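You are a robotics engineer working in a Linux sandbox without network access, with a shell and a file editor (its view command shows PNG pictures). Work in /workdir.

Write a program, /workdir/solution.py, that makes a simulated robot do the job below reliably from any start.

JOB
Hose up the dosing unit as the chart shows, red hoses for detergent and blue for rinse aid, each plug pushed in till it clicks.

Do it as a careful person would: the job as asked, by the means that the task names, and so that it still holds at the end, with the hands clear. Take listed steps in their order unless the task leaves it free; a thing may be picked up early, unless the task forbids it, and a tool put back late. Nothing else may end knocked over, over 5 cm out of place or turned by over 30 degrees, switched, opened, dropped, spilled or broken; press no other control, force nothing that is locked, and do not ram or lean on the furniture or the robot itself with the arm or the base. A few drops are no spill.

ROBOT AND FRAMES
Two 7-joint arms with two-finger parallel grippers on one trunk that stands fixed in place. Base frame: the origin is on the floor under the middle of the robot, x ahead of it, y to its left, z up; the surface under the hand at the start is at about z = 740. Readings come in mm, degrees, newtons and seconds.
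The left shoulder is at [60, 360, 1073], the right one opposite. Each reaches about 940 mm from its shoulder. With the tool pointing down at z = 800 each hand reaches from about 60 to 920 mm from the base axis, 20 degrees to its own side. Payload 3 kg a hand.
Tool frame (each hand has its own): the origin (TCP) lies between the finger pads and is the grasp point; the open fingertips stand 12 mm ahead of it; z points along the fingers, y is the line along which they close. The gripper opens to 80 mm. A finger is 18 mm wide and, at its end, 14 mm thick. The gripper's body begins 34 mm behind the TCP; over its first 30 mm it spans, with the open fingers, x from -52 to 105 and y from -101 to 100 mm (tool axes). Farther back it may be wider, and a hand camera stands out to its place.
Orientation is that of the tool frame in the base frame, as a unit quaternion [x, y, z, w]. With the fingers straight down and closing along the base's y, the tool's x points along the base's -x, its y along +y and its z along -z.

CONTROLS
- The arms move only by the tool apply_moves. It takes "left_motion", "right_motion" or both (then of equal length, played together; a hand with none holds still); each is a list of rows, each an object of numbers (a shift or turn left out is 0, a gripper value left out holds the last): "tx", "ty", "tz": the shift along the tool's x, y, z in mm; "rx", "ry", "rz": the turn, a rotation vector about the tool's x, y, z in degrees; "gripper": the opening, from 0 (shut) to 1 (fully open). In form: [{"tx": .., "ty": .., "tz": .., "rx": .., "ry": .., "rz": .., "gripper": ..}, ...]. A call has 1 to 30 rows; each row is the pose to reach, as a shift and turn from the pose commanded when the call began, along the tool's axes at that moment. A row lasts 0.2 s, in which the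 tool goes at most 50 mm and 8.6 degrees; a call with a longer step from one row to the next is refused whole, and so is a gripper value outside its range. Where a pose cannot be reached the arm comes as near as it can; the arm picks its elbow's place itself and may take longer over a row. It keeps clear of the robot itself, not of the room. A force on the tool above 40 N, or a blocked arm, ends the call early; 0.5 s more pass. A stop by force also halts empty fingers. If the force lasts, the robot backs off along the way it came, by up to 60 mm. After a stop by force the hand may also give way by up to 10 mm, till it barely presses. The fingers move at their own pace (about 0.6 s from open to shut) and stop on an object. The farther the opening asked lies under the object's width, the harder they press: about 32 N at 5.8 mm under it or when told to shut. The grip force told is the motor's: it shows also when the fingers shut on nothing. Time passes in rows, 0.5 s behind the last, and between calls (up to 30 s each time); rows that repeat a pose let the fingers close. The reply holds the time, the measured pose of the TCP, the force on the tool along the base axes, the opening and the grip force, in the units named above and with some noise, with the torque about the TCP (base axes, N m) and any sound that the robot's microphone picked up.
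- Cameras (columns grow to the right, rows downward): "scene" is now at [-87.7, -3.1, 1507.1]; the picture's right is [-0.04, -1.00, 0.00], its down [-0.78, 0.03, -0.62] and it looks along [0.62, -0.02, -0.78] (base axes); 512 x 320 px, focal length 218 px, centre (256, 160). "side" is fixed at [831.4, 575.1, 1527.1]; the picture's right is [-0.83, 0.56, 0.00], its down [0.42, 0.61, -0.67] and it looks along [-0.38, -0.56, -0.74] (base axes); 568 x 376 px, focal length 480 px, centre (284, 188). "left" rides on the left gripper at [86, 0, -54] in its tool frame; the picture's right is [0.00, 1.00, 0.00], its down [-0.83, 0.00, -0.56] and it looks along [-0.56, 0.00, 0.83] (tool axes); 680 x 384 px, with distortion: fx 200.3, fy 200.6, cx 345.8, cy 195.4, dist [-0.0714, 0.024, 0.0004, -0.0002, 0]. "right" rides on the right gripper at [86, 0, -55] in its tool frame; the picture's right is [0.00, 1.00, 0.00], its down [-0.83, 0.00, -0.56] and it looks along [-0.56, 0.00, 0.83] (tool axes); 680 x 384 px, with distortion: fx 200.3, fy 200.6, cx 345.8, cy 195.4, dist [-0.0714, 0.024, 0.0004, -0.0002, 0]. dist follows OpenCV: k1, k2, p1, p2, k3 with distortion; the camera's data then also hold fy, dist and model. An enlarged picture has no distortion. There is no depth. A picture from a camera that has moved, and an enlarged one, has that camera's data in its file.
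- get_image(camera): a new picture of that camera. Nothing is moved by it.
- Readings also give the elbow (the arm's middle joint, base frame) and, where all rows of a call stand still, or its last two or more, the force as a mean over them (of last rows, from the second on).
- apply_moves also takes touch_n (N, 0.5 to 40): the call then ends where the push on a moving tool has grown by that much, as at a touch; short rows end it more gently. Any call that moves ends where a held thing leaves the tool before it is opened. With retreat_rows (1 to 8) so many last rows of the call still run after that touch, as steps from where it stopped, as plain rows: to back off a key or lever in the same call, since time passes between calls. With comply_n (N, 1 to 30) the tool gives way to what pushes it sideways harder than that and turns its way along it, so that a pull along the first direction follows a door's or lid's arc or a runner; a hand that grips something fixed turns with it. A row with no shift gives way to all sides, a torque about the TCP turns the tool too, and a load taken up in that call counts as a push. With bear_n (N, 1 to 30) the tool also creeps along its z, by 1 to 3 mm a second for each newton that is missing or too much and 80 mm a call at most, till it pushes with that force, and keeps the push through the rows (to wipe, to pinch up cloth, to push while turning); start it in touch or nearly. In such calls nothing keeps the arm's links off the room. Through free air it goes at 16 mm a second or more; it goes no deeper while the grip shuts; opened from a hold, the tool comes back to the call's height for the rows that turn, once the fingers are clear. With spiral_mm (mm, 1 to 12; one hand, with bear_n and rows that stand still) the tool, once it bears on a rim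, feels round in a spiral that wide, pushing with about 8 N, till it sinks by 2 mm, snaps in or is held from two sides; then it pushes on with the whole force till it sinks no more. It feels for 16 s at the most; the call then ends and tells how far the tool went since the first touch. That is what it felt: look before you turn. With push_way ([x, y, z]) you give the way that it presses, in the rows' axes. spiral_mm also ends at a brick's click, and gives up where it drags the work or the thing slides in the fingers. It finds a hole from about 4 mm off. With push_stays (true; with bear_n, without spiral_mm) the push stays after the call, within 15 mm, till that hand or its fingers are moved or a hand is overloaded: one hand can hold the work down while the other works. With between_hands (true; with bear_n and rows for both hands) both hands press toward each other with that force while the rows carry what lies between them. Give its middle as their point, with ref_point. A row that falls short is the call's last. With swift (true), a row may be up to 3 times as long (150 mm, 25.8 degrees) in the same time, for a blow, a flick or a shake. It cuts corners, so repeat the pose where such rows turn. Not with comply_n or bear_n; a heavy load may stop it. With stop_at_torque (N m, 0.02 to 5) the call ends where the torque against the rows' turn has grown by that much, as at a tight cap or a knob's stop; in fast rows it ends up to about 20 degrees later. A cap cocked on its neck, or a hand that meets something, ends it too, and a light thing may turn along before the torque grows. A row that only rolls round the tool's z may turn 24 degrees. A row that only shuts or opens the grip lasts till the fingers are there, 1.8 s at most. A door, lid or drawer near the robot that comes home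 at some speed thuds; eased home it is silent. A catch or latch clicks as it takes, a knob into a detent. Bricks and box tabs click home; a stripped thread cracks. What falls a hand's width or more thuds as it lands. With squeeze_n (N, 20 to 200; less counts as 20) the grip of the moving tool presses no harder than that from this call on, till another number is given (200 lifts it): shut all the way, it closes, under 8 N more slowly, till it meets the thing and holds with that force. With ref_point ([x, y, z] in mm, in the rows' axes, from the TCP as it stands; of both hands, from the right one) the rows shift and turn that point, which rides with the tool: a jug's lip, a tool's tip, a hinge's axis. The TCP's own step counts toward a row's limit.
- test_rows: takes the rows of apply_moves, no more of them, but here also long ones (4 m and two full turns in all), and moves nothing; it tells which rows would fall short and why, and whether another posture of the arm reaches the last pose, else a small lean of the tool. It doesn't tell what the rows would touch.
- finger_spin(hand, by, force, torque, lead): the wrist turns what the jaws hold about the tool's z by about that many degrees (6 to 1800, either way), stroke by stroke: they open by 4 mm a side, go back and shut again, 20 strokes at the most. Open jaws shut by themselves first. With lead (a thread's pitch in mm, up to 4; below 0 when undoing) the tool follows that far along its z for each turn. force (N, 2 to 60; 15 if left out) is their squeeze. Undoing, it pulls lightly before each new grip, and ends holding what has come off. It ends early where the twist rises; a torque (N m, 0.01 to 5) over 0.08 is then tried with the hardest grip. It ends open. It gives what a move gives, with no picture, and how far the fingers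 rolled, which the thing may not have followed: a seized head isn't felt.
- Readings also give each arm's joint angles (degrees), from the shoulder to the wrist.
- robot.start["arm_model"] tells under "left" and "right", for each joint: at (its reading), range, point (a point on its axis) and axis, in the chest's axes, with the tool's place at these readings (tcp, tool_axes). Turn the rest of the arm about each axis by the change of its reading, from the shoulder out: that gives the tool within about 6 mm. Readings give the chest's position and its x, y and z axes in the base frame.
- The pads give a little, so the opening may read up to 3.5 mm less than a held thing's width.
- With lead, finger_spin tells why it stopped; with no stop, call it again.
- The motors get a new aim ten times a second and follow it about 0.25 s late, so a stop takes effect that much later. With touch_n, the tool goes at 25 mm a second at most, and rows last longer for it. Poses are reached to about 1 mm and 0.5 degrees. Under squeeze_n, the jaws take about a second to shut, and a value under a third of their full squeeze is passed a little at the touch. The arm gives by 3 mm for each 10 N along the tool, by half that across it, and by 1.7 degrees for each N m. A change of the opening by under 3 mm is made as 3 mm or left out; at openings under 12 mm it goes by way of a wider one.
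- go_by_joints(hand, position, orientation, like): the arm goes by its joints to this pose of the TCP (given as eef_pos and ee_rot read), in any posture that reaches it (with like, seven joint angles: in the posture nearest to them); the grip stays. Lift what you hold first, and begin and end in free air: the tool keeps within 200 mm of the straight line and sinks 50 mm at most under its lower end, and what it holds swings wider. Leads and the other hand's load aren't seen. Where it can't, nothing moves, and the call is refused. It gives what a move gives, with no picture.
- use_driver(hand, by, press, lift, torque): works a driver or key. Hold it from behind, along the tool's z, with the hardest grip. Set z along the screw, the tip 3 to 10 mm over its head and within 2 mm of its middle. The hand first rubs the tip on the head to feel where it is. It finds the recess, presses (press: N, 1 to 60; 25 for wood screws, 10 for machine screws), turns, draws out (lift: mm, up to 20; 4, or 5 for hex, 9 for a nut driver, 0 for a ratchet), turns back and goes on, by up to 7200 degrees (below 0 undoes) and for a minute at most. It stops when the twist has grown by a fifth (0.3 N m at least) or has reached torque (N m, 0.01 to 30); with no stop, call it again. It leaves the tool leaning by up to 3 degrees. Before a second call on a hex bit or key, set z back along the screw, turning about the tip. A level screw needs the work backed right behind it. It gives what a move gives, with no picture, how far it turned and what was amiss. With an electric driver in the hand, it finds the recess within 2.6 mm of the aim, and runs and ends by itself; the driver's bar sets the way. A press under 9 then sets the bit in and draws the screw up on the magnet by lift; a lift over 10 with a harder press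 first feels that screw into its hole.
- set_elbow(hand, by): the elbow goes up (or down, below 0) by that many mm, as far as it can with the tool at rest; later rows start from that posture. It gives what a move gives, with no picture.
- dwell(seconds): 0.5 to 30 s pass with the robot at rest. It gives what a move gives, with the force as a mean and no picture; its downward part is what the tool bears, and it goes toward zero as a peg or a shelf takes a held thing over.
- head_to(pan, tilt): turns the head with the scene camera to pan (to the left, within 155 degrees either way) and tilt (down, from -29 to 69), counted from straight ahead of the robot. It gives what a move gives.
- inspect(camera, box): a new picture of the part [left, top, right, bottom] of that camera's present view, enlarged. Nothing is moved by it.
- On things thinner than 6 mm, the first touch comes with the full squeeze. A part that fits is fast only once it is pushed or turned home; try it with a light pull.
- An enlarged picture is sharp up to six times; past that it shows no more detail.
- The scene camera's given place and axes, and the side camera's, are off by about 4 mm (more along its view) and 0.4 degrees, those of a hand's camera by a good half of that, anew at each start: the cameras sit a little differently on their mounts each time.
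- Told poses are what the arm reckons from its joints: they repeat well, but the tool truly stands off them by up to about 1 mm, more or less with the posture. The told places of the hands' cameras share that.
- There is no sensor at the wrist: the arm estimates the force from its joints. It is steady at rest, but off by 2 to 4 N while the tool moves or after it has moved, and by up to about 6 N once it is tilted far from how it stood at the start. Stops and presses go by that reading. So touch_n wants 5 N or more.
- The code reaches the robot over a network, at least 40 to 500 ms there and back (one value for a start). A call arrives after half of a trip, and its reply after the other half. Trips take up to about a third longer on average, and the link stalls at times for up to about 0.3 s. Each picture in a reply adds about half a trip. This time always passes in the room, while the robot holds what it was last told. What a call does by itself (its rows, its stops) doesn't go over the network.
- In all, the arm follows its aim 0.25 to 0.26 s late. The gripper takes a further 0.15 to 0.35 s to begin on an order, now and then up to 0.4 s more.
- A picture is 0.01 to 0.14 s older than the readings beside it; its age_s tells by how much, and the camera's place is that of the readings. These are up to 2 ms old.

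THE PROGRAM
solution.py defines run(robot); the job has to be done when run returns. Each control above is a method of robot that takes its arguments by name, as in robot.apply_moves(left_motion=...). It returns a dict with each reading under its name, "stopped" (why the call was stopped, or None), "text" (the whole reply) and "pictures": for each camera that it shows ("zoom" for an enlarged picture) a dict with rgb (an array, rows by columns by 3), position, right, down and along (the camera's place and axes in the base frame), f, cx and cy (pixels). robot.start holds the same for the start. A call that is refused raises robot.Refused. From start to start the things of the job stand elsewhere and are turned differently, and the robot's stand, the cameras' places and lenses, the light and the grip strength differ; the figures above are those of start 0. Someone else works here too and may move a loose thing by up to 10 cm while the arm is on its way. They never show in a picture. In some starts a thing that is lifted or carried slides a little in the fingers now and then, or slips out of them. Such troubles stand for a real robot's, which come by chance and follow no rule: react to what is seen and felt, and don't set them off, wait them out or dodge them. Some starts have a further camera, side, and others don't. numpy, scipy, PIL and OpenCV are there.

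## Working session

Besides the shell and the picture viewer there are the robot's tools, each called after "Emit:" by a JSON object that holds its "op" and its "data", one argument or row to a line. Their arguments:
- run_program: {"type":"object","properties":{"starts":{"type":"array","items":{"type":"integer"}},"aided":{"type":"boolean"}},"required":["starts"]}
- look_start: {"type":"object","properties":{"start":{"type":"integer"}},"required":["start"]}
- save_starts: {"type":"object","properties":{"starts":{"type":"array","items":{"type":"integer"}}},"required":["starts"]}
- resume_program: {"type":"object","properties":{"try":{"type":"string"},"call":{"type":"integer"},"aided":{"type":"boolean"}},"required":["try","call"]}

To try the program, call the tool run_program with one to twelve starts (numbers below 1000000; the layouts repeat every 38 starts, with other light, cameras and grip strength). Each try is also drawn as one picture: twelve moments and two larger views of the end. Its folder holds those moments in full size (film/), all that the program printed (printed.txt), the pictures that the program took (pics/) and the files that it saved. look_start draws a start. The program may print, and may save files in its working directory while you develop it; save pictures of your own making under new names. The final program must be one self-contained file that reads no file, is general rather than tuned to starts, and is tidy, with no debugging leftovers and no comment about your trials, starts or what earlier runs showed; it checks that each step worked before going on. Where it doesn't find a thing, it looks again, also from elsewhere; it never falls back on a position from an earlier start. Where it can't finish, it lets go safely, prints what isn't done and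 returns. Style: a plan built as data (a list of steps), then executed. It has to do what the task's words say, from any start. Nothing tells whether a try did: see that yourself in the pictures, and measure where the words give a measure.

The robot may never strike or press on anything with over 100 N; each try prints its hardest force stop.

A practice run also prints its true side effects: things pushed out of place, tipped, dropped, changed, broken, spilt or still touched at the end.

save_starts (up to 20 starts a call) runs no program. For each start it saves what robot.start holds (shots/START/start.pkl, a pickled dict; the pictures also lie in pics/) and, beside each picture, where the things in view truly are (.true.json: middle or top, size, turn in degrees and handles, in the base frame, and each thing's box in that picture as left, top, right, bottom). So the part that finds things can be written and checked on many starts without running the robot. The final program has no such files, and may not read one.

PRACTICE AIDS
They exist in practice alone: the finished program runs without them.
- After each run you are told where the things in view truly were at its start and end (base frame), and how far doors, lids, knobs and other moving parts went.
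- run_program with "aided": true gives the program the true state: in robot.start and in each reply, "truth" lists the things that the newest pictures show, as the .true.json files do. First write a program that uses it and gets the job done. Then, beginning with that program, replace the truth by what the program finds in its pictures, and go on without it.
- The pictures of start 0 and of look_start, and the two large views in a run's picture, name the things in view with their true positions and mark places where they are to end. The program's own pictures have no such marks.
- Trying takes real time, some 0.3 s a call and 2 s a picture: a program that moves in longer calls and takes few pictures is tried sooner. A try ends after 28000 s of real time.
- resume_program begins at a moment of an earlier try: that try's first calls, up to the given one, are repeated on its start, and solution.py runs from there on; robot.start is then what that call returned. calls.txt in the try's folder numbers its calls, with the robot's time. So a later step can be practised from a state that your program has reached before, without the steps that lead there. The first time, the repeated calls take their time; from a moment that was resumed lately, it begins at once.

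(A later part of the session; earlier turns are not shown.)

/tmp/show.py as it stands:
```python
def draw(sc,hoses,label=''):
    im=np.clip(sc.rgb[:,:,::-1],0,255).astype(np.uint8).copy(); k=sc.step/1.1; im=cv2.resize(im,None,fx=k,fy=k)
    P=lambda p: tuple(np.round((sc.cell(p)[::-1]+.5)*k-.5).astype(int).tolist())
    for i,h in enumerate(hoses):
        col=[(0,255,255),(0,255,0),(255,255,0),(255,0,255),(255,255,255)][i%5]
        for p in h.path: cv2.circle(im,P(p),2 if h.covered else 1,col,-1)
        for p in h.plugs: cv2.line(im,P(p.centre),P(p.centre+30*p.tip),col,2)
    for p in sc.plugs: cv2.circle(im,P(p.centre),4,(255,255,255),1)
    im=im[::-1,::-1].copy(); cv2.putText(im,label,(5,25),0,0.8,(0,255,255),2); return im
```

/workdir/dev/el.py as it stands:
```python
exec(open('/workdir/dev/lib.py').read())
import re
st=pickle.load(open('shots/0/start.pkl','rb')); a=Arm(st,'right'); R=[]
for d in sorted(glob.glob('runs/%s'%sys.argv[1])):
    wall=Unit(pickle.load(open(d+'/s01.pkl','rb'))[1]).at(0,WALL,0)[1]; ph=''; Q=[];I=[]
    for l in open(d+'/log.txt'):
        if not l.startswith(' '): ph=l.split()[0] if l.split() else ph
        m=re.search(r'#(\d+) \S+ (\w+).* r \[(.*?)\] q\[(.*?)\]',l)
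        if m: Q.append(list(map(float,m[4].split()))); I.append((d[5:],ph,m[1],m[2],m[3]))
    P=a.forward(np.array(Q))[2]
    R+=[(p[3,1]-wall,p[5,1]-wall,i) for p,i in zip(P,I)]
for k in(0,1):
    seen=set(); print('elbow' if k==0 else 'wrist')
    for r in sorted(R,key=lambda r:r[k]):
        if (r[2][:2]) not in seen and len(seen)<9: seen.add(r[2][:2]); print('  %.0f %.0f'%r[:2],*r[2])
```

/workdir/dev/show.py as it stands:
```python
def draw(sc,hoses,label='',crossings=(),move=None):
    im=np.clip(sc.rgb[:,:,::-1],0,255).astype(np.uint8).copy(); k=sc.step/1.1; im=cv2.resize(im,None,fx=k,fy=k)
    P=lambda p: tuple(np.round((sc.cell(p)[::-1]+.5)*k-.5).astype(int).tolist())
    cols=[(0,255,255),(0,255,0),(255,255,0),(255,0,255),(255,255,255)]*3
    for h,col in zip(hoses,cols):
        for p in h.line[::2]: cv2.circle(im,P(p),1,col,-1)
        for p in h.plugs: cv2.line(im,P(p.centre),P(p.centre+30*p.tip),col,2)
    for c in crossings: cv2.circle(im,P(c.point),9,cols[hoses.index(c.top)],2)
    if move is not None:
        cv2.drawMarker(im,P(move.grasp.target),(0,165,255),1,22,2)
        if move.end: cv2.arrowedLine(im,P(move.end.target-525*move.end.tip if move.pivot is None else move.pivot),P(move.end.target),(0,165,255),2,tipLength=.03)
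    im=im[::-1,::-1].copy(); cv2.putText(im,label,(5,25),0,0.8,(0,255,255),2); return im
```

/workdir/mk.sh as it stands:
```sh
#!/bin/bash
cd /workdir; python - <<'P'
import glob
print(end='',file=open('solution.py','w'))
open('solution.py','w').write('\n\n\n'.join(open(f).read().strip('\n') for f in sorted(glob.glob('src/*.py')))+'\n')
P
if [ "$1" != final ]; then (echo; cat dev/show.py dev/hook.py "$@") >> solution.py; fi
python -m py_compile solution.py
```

```bash
cd /workdir && python dev/el.py '026_*' && ./mk.sh final && wc -l solution.py && grep -n -i "debug\|LOG\|pickle\|open(\|imwrite\|truth\|aided\|trial\|start [0-9]" solution.py; python -m pyflakes solution.py 2>/dev/null; awk 'length>140' solution.py | wc -l; sed -n 1,19p solution.py; cat src/30_unit.py src/46_grip.py
```

```text
elbow
  146 215 026_start334 look_closely 463 apply  400.4 -323.9  979.6
  146 215 026_start123 look_closely 332 apply  401.  -323.7  980.8
  146 215 026_start117 look_closely 198 apply  399.1 -324.5  979.8
  150 216 026_start119 look_closely 225 apply  400.4 -324.5  981.1
  163 154 026_start123 park 161 go_by  456.9 -300.7  976.2
  164 250 026_start334 locate_unit 9 apply  456.1 -292.9 1079.9
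  165 171 026_start334 park 385 go_by  479.9 -274.3  944.4
  169 182 026_start334 plug_in 374 go_by  443.  -242.3  943.4
  170 240 026_start123 plug_in 148 go_by  423.3 -254.   962.8
wrist
  163 154 026_start123 park 161 go_by  456.9 -300.7  976.2
  174 161 026_start117 park 120 go_by  454.4 -301.2  979.1
  165 171 026_start334 park 385 go_by  479.9 -274.3  944.4
  182 171 026_start123 plug_in 335 go_by  431.9 -324.6  956.5
  209 179 026_start119 park 240 go_by  421.9 -361.8 1015. 
  185 179 026_start334 look_closely 163 apply  438.7 -371.8  753.6
  186 180 026_start228 look_closely 287 apply  433.1 -371.7  775.5
  247 181 026_start116 park 241 go_by  467.4 -411.4 1014.3
  218 181 026_start228 park 591 go_by  516.8 -363.1 1012.9
1313 solution.py
5
import collections
import contextlib
import functools
import itertools
import math

import cv2
import numpy as np
from scipy import ndimage
from scipy.optimize import least_squares
from scipy.spatial import cKDTree
from scipy.spatial.transform import Rotation

HANDS = ("left", "right")
SIDE = {"left": 1, "right": -1}
OTHER = {"left": "right", "right": "left"}
TABLE = 740.0


# The dosing unit's parts. Each has the height of its sockets, their places along its row (to the left), and
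# its solid boxes as (x from, x to, y from, y to, top) about the middle of that row.
PARTS = {
    "pump": dict(z=825, sockets={"detergent IN": 90, "detergent OUT": 34, "rinse IN": -34, "rinse OUT": -90},
                 boxes=[(-48, 45, -122, 122, 825), (-57, -40, 33, 93, 815), (-57, -40, -93, -33, 815)]),
    "cans": dict(z=862.5, sockets={"rinse CAN": 40, "detergent CAN": -40},
                 boxes=[(-34, 33, -78, 78, 845), (-24, 12, -58, 58, 863), (-41, 43, -87, 87, 760)]),
    "block": dict(z=785, sockets={"BOILER": 48, "TANK": -48},
                  boxes=[(-40, 27, -74, 74, 785), (-10, 10, -10, 10, 811), (-6, 6, -6, 6, 823)]),
}
# About the pump's middle: the table's front edge, and the parts tray, the strip with the chart and the side wall.
EDGE, WALL = -300, -580
SURROUNDINGS = [(-275, 100, 422, 700, 825), (85, 200, -350, 450, 1070), (-500, 200, WALL - 100, WALL, 1500)]


def ring_mean(image, inner, outer, step):
    reach = int(outer / step) + 2
    radius = np.hypot(*np.mgrid[-reach:reach + 1, -reach:reach + 1]) * step
    kernel = np.clip(np.minimum(radius - inner, outer - radius) / step + 0.5, 0, 1).astype(np.float32)
    return cv2.filter2D(image, -1, kernel / kernel.sum(), borderType=cv2.BORDER_REPLICATE)


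def socket_response(rgb, part, name, step):
    """How much each point of a top view looks like the middle of that empty socket; 1 at best."""
    light = rgb.max(-1)
    if part == "block":
        ring = ring_mean(light, 7.5, 13, step)
        return (2 * ring - ring_mean(light, -1, 7.5, step) - ring_mean(light, 13, 17, step)) / (ring + 20)
    colour = tint(rgb, "red" if name.startswith("detergent") else "blue")
    if part == "cans":
        ring = ring_mean(light, 5, 9, step)
        return 1.5 * ring_mean(colour, 5, 9, step) * (ring - ring_mean(light, -1, 5, step)) / (ring + 20)
    return ring_mean(colour, 7.5, 12.5, step) - ring_mean(colour, -1, 7.5, step) / 2 - ring_mean(colour, 12.5, 17, step) / 2


class Unit:
    """Where the parts of the dosing unit stand (the middle of each socket row, its turn), and which sockets are plugged."""

    def __init__(self, poses):
        self.poses, self.plugged = poses, set()

    def socket(self, name):
        part = next(p for p in PARTS if name in PARTS[p]["sockets"])
        middle, angle = self.poses[part]
        return middle + PARTS[part]["sockets"][name] * heading(angle + 90)

    def at(self, x, y, z):
        """The point at height z that lies x behind and y to the left of the pump's middle."""
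        middle, angle = self.poses["pump"]
        return vec(middle[0], middle[1], z) + x * heading(angle) + y * heading(angle + 90)

    def looks_empty(self, name, views):
        """Whether the pictures show a socket's mouth with no plug's body over it."""
        middle = self.socket(name)
        seen = [view.sample(level_grid(middle - 2.5, middle + 2.6, middle[2], 1)) for view in views]
        return max((np.maximum(tint(rgb, "red"), tint(rgb, "blue")).mean() for rgb, inside in seen if inside.all()), default=1) < 0.6

    def solids(self):
        """The corners of every box that the hands must keep off, the four upper ones first."""
        for part, (middle, angle) in self.poses.items():
            plugs = [(-12, 12, y - 12, y + 12, middle[2] + 90) for name, y in PARTS[part]["sockets"].items() if name in self.plugged]
            for x0, x1, y0, y1, top in PARTS[part]["boxes"] + plugs + (SURROUNDINGS if part == "pump" else []):
                yield np.array([vec(middle[0], middle[1], z) + x * heading(angle) + y * heading(angle + 90)
                                for z in (top, TABLE) for x, y in ((x0, y0), (x0, y1), (x1, y1), (x1, y0))])


def find_unit(views):
    """A first place for each part, from the pattern of its sockets; None if a part is not seen."""
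    step, poses = 1.5, {}
    low, high, angles = vec(350, -600), vec(850, 600), np.arange(-12, 12.1, 1.5)
    for part, shape in PARTS.items():
        grid = level_grid(low, high, shape["z"], step)
        seen = [view.sample(grid) for view in views]
        maps = {name: np.max([socket_response(rgb, part, name, step) * inside for rgb, inside in seen], 0)
                for name in shape["sockets"]}
        best = (0.3, None, None)
        for angle in angles:
            score = np.mean([ndimage.shift(ndimage.maximum_filter(maps[name], 3), -along * heading(angle + 90)[:2] / step, order=0)
                             for name, along in shape["sockets"].items()], 0)
            if score.max() > best[0]:
                best = (score.max(), grid.reshape(-1, 3)[score.argmax()], angle)
        if best[1] is None:
            return None
        poses[part] = best[1:]
        if part == "pump":
            low, high, angles = best[1] - vec(70, 500, 0), best[1] + vec(70, 500, 0), [best[2]]
    return Unit(poses)


def spot_socket(view, part, name, near):
    """The pixel at which a view shows an empty socket close to the given point, or None."""
    step = 0.4
    grid = level_grid(near - 28, near + 28, near[2], step)
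    rgb, inside = view.sample(grid)
    if not inside[25:-25, 25:-25].all():
        return None
    response = socket_response(rgb, part, name, step)[42:-42, 42:-42]
    if response.max() < 0.5:
        return None
    peak = np.maximum(response - 0.93 * response.max(), 0)
    return view.pixel((grid[42:-42, 42:-42] * peak[..., None]).sum((0, 1)) / peak.sum())


def calibrate(views, unit_guess):
    """Fits the parts' places and both cameras' mounting errors to all sightings of the sockets."""
    sightings = [(view, part, name, pixel) for view in views for part in PARTS for name in PARTS[part]["sockets"]
                 if (pixel := spot_socket(view, part, name, unit_guess.socket(name))) is not None]
    if any(sum(s[1] == part for s in sightings) < 2 for part in PARTS):
        return None

    def unpack(x):
        moves = x[12:].reshape(-1, 4)
        poses = {part: (unit_guess.poses[part][0] + move[:3], unit_guess.poses["pump"][1] + move[3])
                 for part, move in zip(PARTS, moves)}
        return Unit(poses), dict(zip(HANDS, x[:12].reshape(2, 6))), moves

    def misfit(x):
        fitted, mounts, moves = unpack(x)
        for view in views:
            view.correct(mounts[view.hand])
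        errors = [(view.ground(pixel, fitted.socket(name)[2]) - fitted.socket(name))[:2] / 0.4
                  for view, _, name, pixel in sightings]
        priors = [mount / vec(2, 2, 2, 0.25, 0.25, 0.25) for mount in mounts.values()]
        return np.concatenate(errors + priors + [moves[:, 2] / 0.7, moves[:, 3] - moves[0, 3]])

    fit = least_squares(misfit, np.zeros(12 + 4 * len(PARTS)), loss="soft_l1", f_scale=2)
    return unpack(fit.x)[:2]


# A plug's outline from the side, as (towards the nose + 1j * up): its collar's end, and its body's rear and front.
FILLET = 2.75 * np.exp(1j * np.radians(np.arange(0, 91, 10)))
COLLAR_RIM = np.array([-23.2 + 4.35j, -23.2 + 3j])
BODY_REAR = -10.4 + 5.75j + 1j * FILLET
BODY_FRONT = np.append(11.7 + 5.75j + FILLET, 14.45 + 3.9j)
GRIP_BOX = [265, 195, 425, 335]
USUAL_GRIP = vec(SLANT, BEHIND, ABOVE)


def measure_grip(view, place, colour):
    """How the fingers truly hold a plug, as (slant, behind, above); None if it is not seen between them.

    The edges of hose, collar and body lie at different depths, so their places in the picture tell the plug's pitch.
    """
    tip, across, up = grip_frame(X, Z, SLANT) @ view.tool.T
    middle, run = place + BEHIND * tip - ABOVE * up, np.arange(-40, 36, 0.1)
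    strip = middle + 8.5 * up + run[:, None] * tip + np.linspace(-1.5, 1.5, 13)[:, None, None] * across
    rgb = view.sample(strip)[0].mean(0)
    coloured = ndimage.median_filter(excess(rgb, colour) / (rgb.max(1) + 8), 15) > 0.22
    changes = np.flatnonzero(np.diff(coloured)[10:-10]) + 10
    front = np.searchsorted(run[changes], 0)
    if not coloured[400] or not 2 <= front < len(changes):
        return None
    edges = []
    for i in changes[front - 2:front + 1]:
        pale = rgb[i - 10:i + 11].min(1)
        before, after = pale[:3].mean(), pale[-3:].mean()
        edges.append(run[i - 10] - 0.05 + 0.1 * np.clip((after - pale) / (after - before + 1e-6), 0, 1).sum())
    eye = complex((view.place - middle) @ tip, (view.place - middle) @ up)

    def misfit(grip):
        def seen(outline):
            rays = (outline + complex(grip[1], -grip[2])) * np.exp(1j * math.radians(SLANT - grip[0])) + complex(-BEHIND, ABOVE) - eye
            return eye.real + rays.real * (8.5 - eye.imag) / rays.imag
        errors = vec(seen(COLLAR_RIM).min(), seen(BODY_REAR).min(), seen(BODY_FRONT).max()) - edges
        return np.append(errors / 0.1, (grip - USUAL_GRIP) / vec(30, 5, 2))

    return least_squares(misfit, USUAL_GRIP).x
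```

```bash
cd /workdir && ls && wc -l solution.py src/* && cat mk.sh && sed -n 1,140p solution.py
```

```text
__pycache__
dev
mk.sh
pics
runs
shots
solution.py
src
start0
view
  1313 solution.py
   106 src/10_arm.py
    53 src/20_see.py
   129 src/30_unit.py
   247 src/40_hose.py
    80 src/45_grasp.py
    38 src/46_grip.py
   152 src/47_table.py
   132 src/50_rig.py
   370 src/60_job.py
  2620 total
#!/bin/bash
cd /workdir; python - <<'P'
import glob
print(end='',file=open('solution.py','w'))
open('solution.py','w').write('\n\n\n'.join(open(f).read().strip('\n') for f in sorted(glob.glob('src/*.py')))+'\n')
P
if [ "$1" != final ]; then (echo; cat dev/show.py dev/hook.py "$@") >> solution.py; fi
python -m py_compile solution.py
import collections
import contextlib
import functools
import itertools
import math

import cv2
import numpy as np
from scipy import ndimage
from scipy.optimize import least_squares
from scipy.spatial import cKDTree
from scipy.spatial.transform import Rotation

HANDS = ("left", "right")
SIDE = {"left": 1, "right": -1}
OTHER = {"left": "right", "right": "left"}
TABLE = 740.0


def vec(*values):
    return np.array(values, float)


X, Y, Z = np.eye(3)


def unit(v):
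    return v / np.linalg.norm(v)


def heading(degrees):
    return vec(math.cos(math.radians(degrees)), math.sin(math.radians(degrees)), 0)


def turn(axis, degrees):
    return Rotation.from_rotvec(unit(axis) * degrees, degrees=True).as_matrix()


def grip_frame(tip, up, slant):
    """Tool axes on a plug that points along `tip`; the fingers lean towards the tip by `slant`."""
    up = unit(up - tip * (up @ tip))
    s, c = math.sin(math.radians(slant)), math.cos(math.radians(slant))
    z, x = tip * s - up * c, tip * c + up * s
    return np.column_stack([x, np.cross(z, x), z])


DOWN = grip_frame(-X, Z, 0)


class Arm:
    """Kinematics of one arm, for many postures at once."""

    def __init__(self, start, hand):
        model = start["arm_model"][hand]
        chest, axes = np.array(start["chest position"]), np.array(start["chest axes"])
        self.home = np.array(model["at"], float)
        self.low, self.high = np.array(model["range"], float).T
        self.points = np.array(model["point"]) @ axes + chest
        self.axes = np.array([unit(a) for a in np.array(model["axis"]) @ axes])
        self.tcp = np.array(model["tcp"]) @ axes + chest
        self.tool = (np.array(model["tool_axes"]) @ axes).T
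        self.skew = np.array([np.cross(a, -np.eye(3)) for a in self.axes])

    def wrist(self, place, rot):
        """About where the wrist is at a pose, counted from the shoulder."""
        return place - 210 * rot[:, 2] - self.points[0]

    def unfolded(self, place, rot):
        """The pose, moved ahead as far as it takes to keep the elbow from folding to its limit."""
        ahead, *aside = self.wrist(place, rot)
        return place + max(0, math.sqrt(max(0, 340 ** 2 - math.hypot(*aside) ** 2)) - ahead) * X, rot

    def forward(self, q):
        """TCP, tool axes, joint points and joint axes for each row of q."""
        angle = np.radians(np.atleast_2d(q) - self.home)
        rot, shift = np.tile(np.eye(3), (len(angle), 1, 1)), np.zeros((len(angle), 3))
        points, axes = [], []
        for i, k in enumerate(self.skew):
            a = angle[:, i, None, None]
            points.append(rot @ self.points[i] + shift)
            axes.append(rot @ self.axes[i])
            rot = rot @ (np.eye(3) + np.sin(a) * k + (1 - np.cos(a)) * (k @ k))
            shift = points[-1] - rot @ self.points[i]
        return rot @ self.tcp + shift, rot @ self.tool, np.stack(points, 1), np.stack(axes, 1)

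    def jacobian(self, q):
        tcp, rot, points, axes = self.forward(q)
        return tcp, rot, np.concatenate([np.cross(axes, tcp[:, None] - points) / 300, axes], 2).transpose(0, 2, 1)

    def inverse(self, place, rot, seeds, rounds=40):
        """Postures near the seeds that reach the pose (rot None: the place alone), and which of them do."""
        q = np.array(seeds, float).reshape(-1, 7)
        for _ in range(rounds):
            tcp, now, jac = self.jacobian(q)
            error = (place - tcp) / 300
            if rot is None:
                jac = jac[:, :3]
            else:
                error = np.hstack([error, Rotation.from_matrix(rot @ now.transpose(0, 2, 1)).as_rotvec()])
            damped = jac @ jac.transpose(0, 2, 1) + 1e-3 * np.eye(error.shape[1])
            step = (jac.transpose(0, 2, 1) @ np.linalg.solve(damped, error[..., None]))[..., 0]
            step *= 0.5 / np.maximum(0.5, np.abs(step).max(1, keepdims=True))
            q = np.clip(q + np.degrees(step), self.low + 4, self.high - 4)
        return q, np.abs(error).max(1) < 2e-3


class View:
    """An enlarged picture from a hand camera, white-balanced, with that camera's pose."""

    def __init__(self, picture, hand, tool):
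        self.hand, self.tool = hand, tool
        self.told = np.array(picture["position"], float), np.array([picture[k] for k in ("right", "down", "along")])
        self.place, self.axes = self.told
        self.focal, self.centre = picture["f"], vec(picture["cx"], picture["cy"])
        self.rgb = picture["rgb"].astype(np.float32)
        grey = self.rgb[::3, ::3].reshape(-1, 3)
        top = grey.max(1)
        grey = grey[(np.ptp(grey, axis=1) < 0.3 * top) & (top > 40) & (top < 240)]
        if len(grey) > 200:
            self.rgb /= np.median(grey / grey.mean(1, keepdims=True), axis=0)

    def correct(self, mount):
        """Applies the camera's mounting error: a shift (mm) and a turn (degrees) in tool axes."""
        self.place = self.told[0] + self.tool @ mount[:3]
        self.axes = self.told[1] @ Rotation.from_rotvec(self.tool @ mount[3:], degrees=True).as_matrix().T
        return self

    def pixel(self, points):
        local = (points - self.place) @ self.axes.T
        return local[..., :2] / np.maximum(local[..., 2:], 1) * self.focal + self.centre

    def ground(self, pixel, z):
        """The point at height z that a pixel shows."""
        ray = np.append((pixel - self.centre) / self.focal, 1) @ self.axes
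        return self.place + ray * (z - self.place[2]) / ray[2]

    def sample(self, grid):
        """The colours seen at a grid of points, and which of the points are in the picture."""
        uv = self.pixel(grid).astype(np.float32)
        inside = ((uv >= 0) & (uv <= vec(*self.rgb.shape[1::-1]) - 1)).all(-1)
```

```bash
cd /workdir && cat src/50_rig.py src/60_job.py
```

```text
class Trouble(Exception):
    """A move or a step did not come out as meant."""


class Rig:
    """The robot with its latest readings, and the ways to move and to look."""

    def __init__(self, robot):
        self.robot, self.readings = robot, robot.start
        self.arms = {hand: Arm(robot.start, hand) for hand in HANDS}
        self.mounts = {hand: np.zeros(6) for hand in HANDS}
        self.lenses = {hand: self.lens(hand, robot.start["pictures"][hand]) for hand in HANDS}
        self.wall = -560.0
        self.random = np.random.default_rng(0)

    def lens(self, hand, picture):
        place, rot = self.pose(hand)
        axes = np.array([picture[k] for k in ("right", "down", "along")]) @ rot
        return (np.array(picture["position"]) - place) @ rot, axes, picture["f"], vec(picture["cx"], picture["cy"])

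    def pose(self, hand):
        return vec(*self.readings[hand + "_eef_pos"]), Rotation.from_quat(self.readings[hand + "_ee_rot"]).as_matrix()

    def joints(self, hand):
        return vec(*self.readings[hand + "_joint angles"])

    def gap(self, hand):
        return self.readings[hand + "_finger_gap"]

    def call(self, control, **arguments):
        reply = getattr(self.robot, control)(**arguments)
        if "left_eef_pos" in reply:
            self.readings = reply
        return reply

    def look(self, hand, box):
        picture = self.call("inspect", camera=hand, box=[int(v) for v in box])["pictures"]["zoom"]
        return View(picture, hand, self.pose(hand)[1]).correct(self.mounts[hand])

    def look_at(self, hand, point, radius):
        """An enlarged picture of what lies within about `radius` of a point."""
        (place, rot), (offset, axes, focal, centre) = self.pose(hand), self.lenses[hand]
        local = axes @ ((point - place) @ rot - offset)
        half = np.clip(focal * radius / local[2], 32, 190) * vec(680 / 384, 1)
        middle = np.clip(local[:2] / local[2] * focal + centre, half, vec(680, 384) - half)
        return self.look(hand, [*(middle - half), *(middle + half)])

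    def grip(self, hand, opening):
        return self.call("apply_moves", **{hand + "_motion": [{"gripper": min(1, opening / 80)}] * 2})

    def glide(self, goals, step=30, opening=None, exact=True, **options):
        """Moves each given hand in a straight line to its pose; with options, a stop is the caller's to read."""
        for _ in range(4):
            ways = {}
            for hand, (place, rot) in goals.items():
                now, axes = self.pose(hand)
                ways[hand] = np.append((place - now) @ axes, Rotation.from_matrix(axes.T @ rot).as_rotvec(degrees=True))
            count = max(1, *(math.ceil(max(np.linalg.norm(w[:3]) / step, np.linalg.norm(w[3:]) / 7)) for w in ways.values()))
            extra = {} if opening is None else {"gripper": opening / 80}
            rows = {hand + "_motion": [dict(zip(("tx", "ty", "tz", "rx", "ry", "rz"), (way * i / count).tolist()), **extra)
                                       for i in range(1, min(count, 30) + 1)] for hand, way in ways.items()}
            reply = self.call("apply_moves", **rows, **options)
            if options:
                return reply
            if reply["stopped"]:
                raise Trouble(reply["stopped"])
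            if all(self.has_reached(hand, *goal) for hand, goal in goals.items()) or (not exact and count <= 30):
                return reply
        raise Trouble("an arm fell short of its pose")

    def has_reached(self, hand, place, rot):
        now, axes = self.pose(hand)
        return np.linalg.norm(now - place) < 4 and Rotation.from_matrix(axes.T @ rot).magnitude() < math.radians(2.5)

    def strain(self, hand, q):
        """How bad each posture is: near a joint's limit, the wall, the table, the trunk or a singularity."""
        arm = self.arms[hand]
        points = arm.forward(q)[2]
        elbow, wrist = points[:, 3], points[:, 5]
        margin = np.minimum(q - arm.low, arm.high - q)
        slack = np.linalg.svd(arm.jacobian(q)[2], compute_uv=False)[:, -1]
        return (4 * np.exp(-margin / vec(10, 10, 10, 3, 10, 10, 10)).sum(1) + 3 * np.exp(-slack / 0.08)
                + np.exp((self.wall + 185 - elbow[:, 1]) / 15) + np.exp((self.wall + 165 - wrist[:, 1]) / 15)
                + np.exp((1200 - elbow[:, 2]) / 60) + np.exp((90 - SIDE[hand] * elbow[:, 1]) / 50)
                + np.linalg.norm(q - vec(10, 10, 0, 135, 0, 55, 0), axis=1) / 200)

    def posture(self, hand, place, rot, like=None):
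        """The least strained posture for a pose, near a given one if asked; None if there is none."""
        arm, scatter = self.arms[hand], self.random.normal(size=(120, 7)) * [40, 30, 40, 20, 90, 30, 90]
        q, reached = arm.inverse(place, rot, arm.home + scatter if like is None else like + scatter * np.linspace(0, 0.7, 120)[:, None])
        if not reached.any():
            return None
        q = q[reached]
        return q[(self.strain(hand, q) + (0 if like is None else ((q - like) ** 2).sum(1) / 1000)).argmin()]

    def route(self, hand, goal, spread):
        """Postures on the way to a goal posture that keep the TCP on the straight line at the least strain."""
        arm, start = self.arms[hand], self.joints(hand)
        ends = arm.forward(np.array([start, goal]))[0]
        legs = math.ceil(max(np.abs(goal - start).max() / 45, np.linalg.norm(ends[1] - ends[0]) / 250, 0.1))
        paths, costs = start[None, None], np.zeros(1)
        for share in np.arange(1, legs + 1) / legs:
            layer = goal[None]
            if share < 1:
                seeds = start + (goal - start) * share + self.random.normal(size=(150, 7)) * spread * self.random.random((150, 1))
                layer, reached = arm.inverse(ends[0] + (ends[1] - ends[0]) * share, None, seeds, 15)
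                layer = layer[reached] if reached.any() else layer
            total = costs[:, None] + ((layer[None] - paths[:, -1, None]) ** 2).sum(2) / 2000 + self.strain(hand, layer)
            paths, costs = np.concatenate([paths[total.argmin(0)], layer[:, None]], 1), total.min(0)
        return paths[0, 1:]

    def swing(self, hand, place, rot, like=None):
        """Takes a hand through free air to a pose by the joints, in a good posture or one like the given."""
        arm = self.arms[hand]
        for spread in (15, 25, 35):
            goal = self.posture(hand, place, rot, like)
            if goal is None:
                raise Trouble("a pose is out of reach")
            try:
                for q in self.route(hand, goal, spread):
                    tcp, axes = arm.forward(q)[:2]
                    reply = self.call("go_by_joints", hand=hand, position=tcp[0].tolist(), like=q.tolist(),
                                      orientation=Rotation.from_matrix(axes[0]).as_quat().tolist())
                    if reply["stopped"]:
                        raise Trouble(reply["stopped"])
                break
            except self.robot.Refused:
                continue
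        if not self.has_reached(hand, place, rot):
            self.glide({hand: (place, rot)}, exact=False)


# Each step joins two sockets with a hose. An end is (hand, socket, the way the hand faces in degrees from straight
# ahead); the outer socket comes first. A step waits for the sockets from which its plug would bar the hand.
PLAN = [
    dict(colour="red", waits_for=[], ends=[("left", "detergent CAN", -35), ("right", "detergent IN", -10)]),
    dict(colour="blue", waits_for=[], ends=[("right", "BOILER", 25), ("left", "rinse OUT", 5)]),
    dict(colour="blue", waits_for=["detergent CAN"], ends=[("left", "rinse CAN", -38), ("right", "rinse IN", -10)]),
    dict(colour="red", waits_for=["BOILER"], ends=[("right", "TANK", 35), ("left", "detergent OUT", 5)]),
]
TABLE_BOX = [134, 8, 557, 247]
SEATED = 12.7
PARKING = {"left": 520, "right": -400}
TURNS = 60


def upright(hand):
    return grip_frame(SIDE[hand] * Y, Z, 0)


class Job:
    """Works through the plan, looking at the table anew before each hose."""

    def __init__(self, robot):
        self.rig, self.held, self.tried = Rig(robot), {}, []
        self.dosing = self.table = self.hose = self.move = None
        self.fruitless = 0

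    def table_poses(self, place_of, yaw):
        rot = turn(Z, yaw) @ turn(Y, 15 - abs(yaw) / 4) @ DOWN
        return {hand: (place_of(205 * SIDE[hand] - 25 - 1.6 * yaw), rot) for hand in HANDS}

    def locate_unit(self):
        """Finds the dosing unit, then measures it and the cameras' mounts from three sides."""
        rig = self.rig
        for ahead, left in ((500, -15), (420, -15), (560, 60), (500, -80)):
            rig.glide(self.table_poses(lambda y: vec(ahead, left + y, 1080), 0), exact=False)
            guess = find_unit([rig.look(hand, TABLE_BOX) for hand in HANDS])
            if guess is None:
                continue
            views = []
            for yaw in (-50, 50, 0):
                rig.glide(self.table_poses(lambda y: guess.at(-90, y, 1080), yaw), exact=False)
                views += [rig.look_at(hand, guess.poses[part][0], 120)
                          for hand, part in (("left", "cans"), ("left", "pump"), ("right", "pump"), ("right", "block"))]
            if fit := calibrate(views, guess):
                self.dosing, rig.mounts = fit
                rig.wall = self.dosing.at(0, WALL, 0)[1]
                return
        raise Trouble("the dosing unit was not found")

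    def survey(self, yaw):
        """Looks at the table with both hands' cameras, and makes out the hoses and how they cross."""
        poses = self.table_poses(lambda y: self.dosing.at(-90, y, 1080), yaw)
        for hand in sorted(HANDS, key=lambda hand: SIDE[hand] * self.rig.pose(hand)[0][1]):
            self.rig.swing(hand, *poses[hand])
        views = [self.rig.look(hand, TABLE_BOX) for hand in HANDS]
        if loose := {name for name in self.dosing.plugged if self.dosing.looks_empty(name, views)}:
            self.dosing.plugged -= loose
            raise Trouble(f"no plug is seen in {' and '.join(loose)}")
        scene = Scene(views, self.dosing, self.dosing.at(-345, -600, 0), self.dosing.at(20, 450, 0), 1.5)
        hoses = scene.find_hoses()
        crossings = [self.crossing(scene, pair, *meeting) for pair in itertools.combinations(hoses, 2) for meeting in meetings(*pair)]
        self.table = Table(scene, hoses, crossings, self.rig.arms, [step["colour"] for step in self.next_steps()], self.tried)

    def crossing(self, scene, pair, point, shared):
        """Which of two hoses lies on top at a point; two of one colour take a closer look, and it stays in doubt."""
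        alike = pair[0].colour == pair[1].colour
        views = [self.rig.look_at(scene.nearest_view(point).hand, point, 50)] if alike else scene.views
        close = Scene(views, self.dosing, point - 45, point + 45, 0.6)
        top, under = sorted(pair, key=lambda hose: close.dimming(hose, point))
        return Crossing(top, under, point, not alike and shared < 35 and close.dimming(top, point) < 0.45)

    def look_closely(self, hand, grasp):
        """The grasp, corrected by a picture from close above."""
        view = self.rig.look_at(hand, grasp.target, 60)
        scene = Scene([view], self.dosing, grasp.target - 60, grasp.target + 60, 0.7)
        if grasp.width == PLUG_WIDTH:
            for plug in scene.plugs:
                if plug.colour == grasp.colour and np.linalg.norm(plug.centre - grasp.target) < 15 and plug.tip @ grasp.tip > 0.9:
                    return grasp.moved(plug.centre, plug.tip)
        else:
            points = scene.grid[scene.tints[grasp.colour] > 0.5]
            points = points[np.linalg.norm(points - grasp.target, axis=1) < 12]
            if len(points) > 80:
                return grasp.moved(points.mean(0), grasp.tip)
        raise Trouble("the hose no longer lies where it was seen")

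    def park(self, hand):
        self.rig.swing(hand, *self.rig.arms[hand].unfolded(self.dosing.at(-170, PARKING[hand], 1080), turn(Z, -45 * SIDE[hand]) @ DOWN))

    def drift(self, hand, place, rot, **options):
        """Moves a hand straight through free air, as near to a pose as the arm can easily go."""
        self.rig.glide({hand: self.rig.arms[hand].unfolded(place, rot)}, exact=False, **options)

    def come_down(self, hand, grasp):
        """Sets the fingers down as the grasp, or the rake, asks after a close look; gives it as corrected."""
        rig = self.rig
        self.tried.append(grasp.target)
        rig.swing(hand, *rig.arms[hand].unfolded(grasp.place + 170 * Z, grasp.rot), rig.posture(hand, grasp.place, grasp.rot))
        # A hand that has to look from aside also draws back, or a finger would hide the plug.
        aside = rig.arms[hand].unfolded(grasp.place + 70 * Z, grasp.rot)[0][0] - grasp.place[0]
        back = min(aside, max(0, 60 * grasp.rot[2, 0])) * unit(grasp.rot[:, 0] * (1, 1, 0))
        self.drift(hand, grasp.place + 70 * Z - back, grasp.rot, opening=grasp.looking)
        grasp = self.look_closely(hand, grasp)
        self.drift(hand, grasp.place + 60 * Z, grasp.rot, step=3, opening=grasp.opening)
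        rig.glide({hand: (grasp.place + 22 * Z, grasp.rot)}, step=5, touch_n=15)
        for _ in range(2):
            rig.glide({hand: (grasp.place, grasp.rot)}, step=3, touch_n=7)
            if rig.pose(hand)[0][2] < grasp.place[2] + grasp.leeway:
                return grasp
            rig.glide({hand: (rig.pose(hand)[0] + 5 * Z, grasp.rot)})
        raise Trouble("a finger came down on something")

    def take(self, hand, grasp, slack=1.5):
        grasp = self.come_down(hand, grasp)
        self.rig.grip(hand, 0)
        if not grasp.width - 3.5 < self.rig.gap(hand) < grasp.width + slack:
            raise Trouble("the fingers did not shut on the hose as they should")
        self.held[hand] = grasp

    def lift(self, hand):
        """Takes a hand up off the table or a socket, and away from the unit."""
        place, rot = self.rig.pose(hand)
        front = self.dosing.at(-130, 0, 0)[0]
        if place[2] < 920:
            self.rig.glide({hand: (place + 25 * Z, rot)}, step=15, exact=False)
            self.drift(hand, place + 55 * Z, rot)
        if place[0] > front:
            self.drift(hand, vec(front, place[1], max(self.rig.pose(hand)[0][2], TABLE + 90)), rot)

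    def let_go(self, hand, way, opening):
        """Opens the fingers a little, draws the hand back and opens them fully."""
        self.held.pop(hand, None)
        self.rig.grip(hand, opening)
        place, rot = self.rig.pose(hand)
        self.rig.glide({hand: (place + 30 * way, rot)}, step=15, exact=False)
        self.drift(hand, place + 100 * way, rot)
        self.rig.grip(hand, 80)

    def lower(self, ends):
        """Lowers the held ends onto the table in the given grasps."""
        self.rig.glide({hand: (end.place + 25 * Z, end.rot) for hand, end in ends.items()})
        for hand, end in ends.items():
            self.rig.glide({hand: (end.place + Z, end.rot)}, step=5, touch_n=7)

    def set_down(self, ends):
        self.lower(ends)
        for hand, end in ends.items():
            self.let_go(hand, Z, end.opening)

    def rake_out(self, hand, rake):
        """Draws a hose away from the unit with the shut fingertips."""
        self.rig.grip(hand, 0)
        rake = self.come_down(hand, rake)
        self.rig.glide({hand: (rake.place - 70 * X, rake.rot)}, step=8, exact=False)
        self.rig.glide({hand: (rake.place - 60 * X + 120 * Z, rake.rot)}, step=20, exact=False)

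    def overhangs(self, hand, colour):
        """Whether the free hand sees a hose of this colour across the table's edge, where none was at the last survey."""
        strip = level_grid(self.dosing.at(EDGE - 15, -450, 0), self.dosing.at(EDGE + 3, 400, 0), HOSE_Z, 2)
        rgb, inside = self.rig.look_at(hand, self.dosing.at(EDGE, 50 * SIDE[hand], TABLE), 250).sample(strip)
        before = self.table.scene.read(self.table.scene.tints[colour], strip).max(0) > 0.5
        now = (tint(rgb, colour) * inside > 0.5).sum(0)
        return now[~ndimage.binary_dilation(before, iterations=8)].sum() > 8

    def hang(self, hand, end):
        """Lifts the held end till the hose hangs free, and lets the hose down straight along a lane."""
        rig, length = self.rig, SPAN - end.beyond

        def waypoint(back, up, lean=0, margin=0):
            place = np.maximum(end.place + length * (up * Z - back * end.tip), (self.dosing.at(EDGE + margin, 0, 0)[0], -np.inf, 0))
            return rig.arms[hand].unfolded(place, turn(X, -SIDE[hand] * lean) @ end.rot)

        lean = next((lean for lean in (30, 45, 60) if rig.posture(hand, *waypoint(1.0, 1.03, lean)) is not None), 75)
        for margin in (85, 130, 160):
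            rig.swing(hand, *waypoint(0.25, 0.45))
            rig.swing(hand, *waypoint(1.0, 1.0, lean, margin))
            rig.call("dwell", seconds=5)
            rig.glide({hand: waypoint(0.8, 0.85, 0.7 * lean, margin)}, exact=False)
            rig.swing(hand, *waypoint(0.35, 0.4, 0, margin / 2), rig.posture(hand, end.place, end.rot))
            self.lower({hand: end})
            if not self.overhangs(OTHER[hand], end.colour):
                break
            self.lift(hand)
        self.let_go(hand, Z, end.opening)

    def swing_over(self, hand, end, pivot):
        """Lifts the held end off whatever it lies on, as far as the pivot, and lays it down in a new direction."""
        rig, length, front = self.rig, np.linalg.norm(end.target - pivot), self.dosing.at(-130, 0, 0)[0]
        last = rig.posture(hand, end.place, end.rot)
        for towards, out, up, like in ((self.held[hand], 0.6, 0.7, None), (end, 0.6, 0.7, last), (end, 0.87, 0.4, last)):
            place = pivot + length * out * unit(towards.target - pivot) + max(length * up, 70) * Z
            rig.swing(hand, *rig.arms[hand].unfolded(np.minimum(place, (front, np.inf, np.inf)), end.rot), like)
        self.set_down({hand: end})

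    def put_down(self):
        """Lays down what the hands hold: as the present move has it, or else along the best lane."""
        hand, *others = sorted(self.held, reverse=True)
        if self.move:
            end, pivot = self.held[hand].moved(self.move.end.target, self.move.end.tip), self.move.pivot
            return self.hang(hand, end) if pivot is None else self.swing_over(hand, end, pivot)
        _, spot, tail = min(self.table.lanes(hand, self.hose), key=lambda lane: lane[0])
        way = unit(spot - tail)
        if not others:
            return self.hang(hand, self.held[hand].moved(spot, way))
        for hand in HANDS:
            self.rig.swing(hand, *self.carrying_pose(hand, (spot + tail) / 2))
        # A plug that has slid out of the fingers leaves less hose between the hands.
        slack = (8 + sum(45 for hand in HANDS if self.rig.gap(hand) < PLUG_WIDTH - 3.5)) * way
        self.set_down({"right": self.held["right"].moved(spot - slack, way), "left": self.held["left"].moved(tail + slack, -way)})

    def rearrange(self, move):
        """Makes one of the table's moves, which lays a hose better for mounting."""
        self.hose, self.move = move.hose, move
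        self.park(OTHER[move.hand])
        if move.end is None:
            return self.rake_out(move.hand, move.grasp)
        self.take(move.hand, move.grasp, slack=0.29 * move.grasp.width)
        self.lift(move.hand)
        self.put_down()

    def carrying_pose(self, hand, middle):
        """The pose in which a hand holds its plug while the hose hangs slack between both hands."""
        left = max(middle[1] + 170 * SIDE[hand], self.rig.wall + 235)
        return vec(max(self.dosing.at(-190, 0, 0)[0], 400), left, 980), upright(hand)

    def check_grip(self, hand, name):
        """How the plug sits in the fingers, provided that it can go into a socket so with the hand above the table."""
        grip = measure_grip(self.rig.look(hand, GRIP_BOX), self.rig.pose(hand)[0], self.held[hand].colour)
        flattest = 37 if name in PARTS["block"]["sockets"] else 32
        if grip is None or not ((grip > (flattest, 3, -3)) & (grip < (68, 17, 14))).all():
            raise Trouble("a plug has shifted in the fingers")
        return grip

    def seat(self, name, facing, grip):
        """The pose of a hand that holds a plug home in a socket with this grip, and the level way it faces."""
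        way, (slant, behind, above) = heading(facing + self.dosing.poses["pump"][1]), grip
        return self.dosing.socket(name) - above * way + (SEATED + behind) * Z, grip_frame(-Z, -way, slant), way

    def plug_in(self, hand, name, facing):
        """Pushes the held plug into a socket till it clicks, and lets go of it."""
        rig, (seat, rot, way) = self.rig, self.seat(name, facing, self.check_grip(hand, name))
        rig.swing(hand, seat - 70 * way + 100 * Z, rot, rig.posture(hand, seat, rot))
        for lean in (0, 0, 2, -2):
            rig.glide({hand: (seat + 50 * Z, rot)})
            seat, rot, _ = self.seat(name, facing, self.check_grip(hand, name) + (lean, 0, 0))
            rig.glide({hand: (seat + 19 * Z, rot)}, step=15)
            reply = rig.call("apply_moves", **{hand + "_motion": [{}] * 3}, bear_n=30, spiral_mm=5, push_way=(rot.T @ -Z).tolist())
            if "snap" in reply["text"]:
                self.dosing.plugged.add(name)
                self.let_go(hand, -rot[:, 2], 25)
                return self.park(hand)
        raise Trouble(f"the plug did not click into {name}")

    def unplug(self, colour, hand, name, facing):
        """Takes a plug out of its socket again, so that its hose can be laid out anew."""
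        rig, (seat, rot, way) = self.rig, self.seat(name, facing, USUAL_GRIP)
        rig.swing(hand, seat - 90 * rot[:, 2], rot, rig.posture(hand, seat, rot))
        rig.glide({hand: (seat - 45 * rot[:, 2], rot)}, step=15, opening=34)
        rig.glide({hand: (seat, rot)}, step=5, touch_n=10)
        rig.grip(hand, 0)
        if abs(rig.gap(hand) - PLUG_WIDTH + 1) > 2.5:
            self.let_go(hand, -rot[:, 2], 34)
            raise Trouble(f"the plug in {name} could not be taken")
        self.held[hand] = mounting_grasp(Plug(colour, 0, 0, 0))
        rig.glide({hand: (seat + 25 * Z, rot)}, step=2)
        self.dosing.plugged.remove(name)
        rig.glide({hand: (seat + 50 * Z, rot)})
        rig.glide({hand: (seat - 70 * way + 100 * Z, rot)}, exact=False)

    def connect(self, step, hose):
        """Takes a hose by both plugs and pushes them into the step's sockets."""
        rig, self.hose, self.move = self.rig, hose, None
        self.park("right")
        for hand, plug in zip(HANDS, sorted(hose.plugs, key=lambda plug: -plug.centre[1])):
            self.take(hand, mounting_grasp(plug))
        self.tried.clear()
        for rise in (25, 45):
            poses = {hand: (rig.pose(hand)[0] + rise * vec(0, -0.2 * SIDE[hand], 1), rig.pose(hand)[1]) for hand in HANDS}
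            rig.glide({hand: rig.arms[hand].unfolded(*pose) if rise > 25 else pose for hand, pose in poses.items()}, exact=False)
        first, socket, _ = step["ends"][0]
        rig.glide({hand: self.carrying_pose(hand, self.dosing.socket(socket) - 90 * SIDE[first] * Y) for hand in HANDS}, exact=False)
        self.check_grip(*step["ends"][1][:2])
        for end in step["ends"]:
            self.plug_in(*end)

    def advance(self):
        """Does the most useful next thing: connects a hose, or lays one ready for that."""
        table, moves = self.table, list(self.table.moves())
        fetches = [move for move in moves if len(move.hose.plugs) < 2 and move.end and move.pivot is None and not table.tries(move.grasp.target)]
        for step, hose in itertools.product(self.next_steps(), table.hoses):
            if hose.colour == step["colour"] and table.is_ready(hose) and not fetches:
                self.fruitless = 0
                return self.connect(step, hose)
        self.fruitless = 0 if moves else self.fruitless + 1
        if not moves:
            return print("No hose can be taken as seen from here.")
        self.rearrange(min(fetches or moves, key=lambda move: move.cost + 0.4 * table.tries(move.grasp.target) + self.rig.random.random() * len(self.tried) / 20))

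    def recover(self):
        """After trouble: takes a half-mounted hose off again, puts back what the hands hold, and leaves them clear."""
        rig = self.rig
        rig.call("dwell", seconds=1)
        self.tried += self.tried[-1:]
        if self.move and self.move.pivot is not None:
            self.move = self.move._replace(end=self.move.grasp)
        for hand in HANDS:
            if hand not in self.held or rig.gap(hand) < 2:
                self.held.pop(hand, None)
                rig.grip(hand, max(rig.gap(hand), 29))
            self.lift(hand)
        for hand in HANDS:
            if hand not in self.held:
                rig.grip(hand, 80)
                self.park(hand)
        for step in self.open_steps():
            for hand, name, facing in step["ends"]:
                if name in self.dosing.plugged and hand not in self.held:
                    if OTHER[hand] in self.held:
                        rig.swing(OTHER[hand], *self.carrying_pose(OTHER[hand], self.dosing.socket(name) - 90 * SIDE[hand] * Y))
                    self.move = None
                    self.unplug(step["colour"], hand, name, facing)
        if self.held:
            self.put_down()

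    def give_up(self):
        """Lets go of what the hands still hold down at the table, and says what is left undone."""
        for hand in list(self.held):
            with contextlib.suppress(Trouble, self.rig.robot.Refused):
                self.lift(hand)
                spot = vec(self.dosing.at(-170, 0, 0)[0], self.rig.pose(hand)[0][1], 0)
                self.set_down({hand: self.held[hand].moved(spot, SIDE[hand] * Y)})
        for step in self.open_steps():
            print(f"Not done: the {step['colour']} hose between {step['ends'][0][1]} and {step['ends'][1][1]}.")

    def open_steps(self):
        return [step for step in PLAN if any(name not in self.dosing.plugged for _, name, _ in step["ends"])]

    def next_steps(self):
        return [step for step in self.open_steps() if self.dosing.plugged.issuperset(step["waits_for"])]

    def work(self):
        """Looks and acts in turns till every step of the plan is seen to be done; False if that does not come about."""
        troubled = False
        for _ in range(TURNS):
            if self.fruitless == 6:
                break
            try:
                if troubled:
                    self.recover()
                troubled = False
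                self.survey((0, -30, 30)[self.fruitless % 3] if self.open_steps() else 0)
                if not self.open_steps():
                    return True
                self.advance()
            except (Trouble, self.rig.robot.Refused) as trouble:
                print(f"Trying anew: {str(trouble).split(';')[0]}.")
                troubled = True
        return False


def run(robot):
    job = Job(robot)
    try:
        job.locate_unit()
    except (Trouble, robot.Refused) as trouble:
        return print(f"No hose is connected: {trouble}.")
    if job.work():
        print("All four hoses have clicked in and are seen in their sockets.")
    else:
        job.give_up()
```

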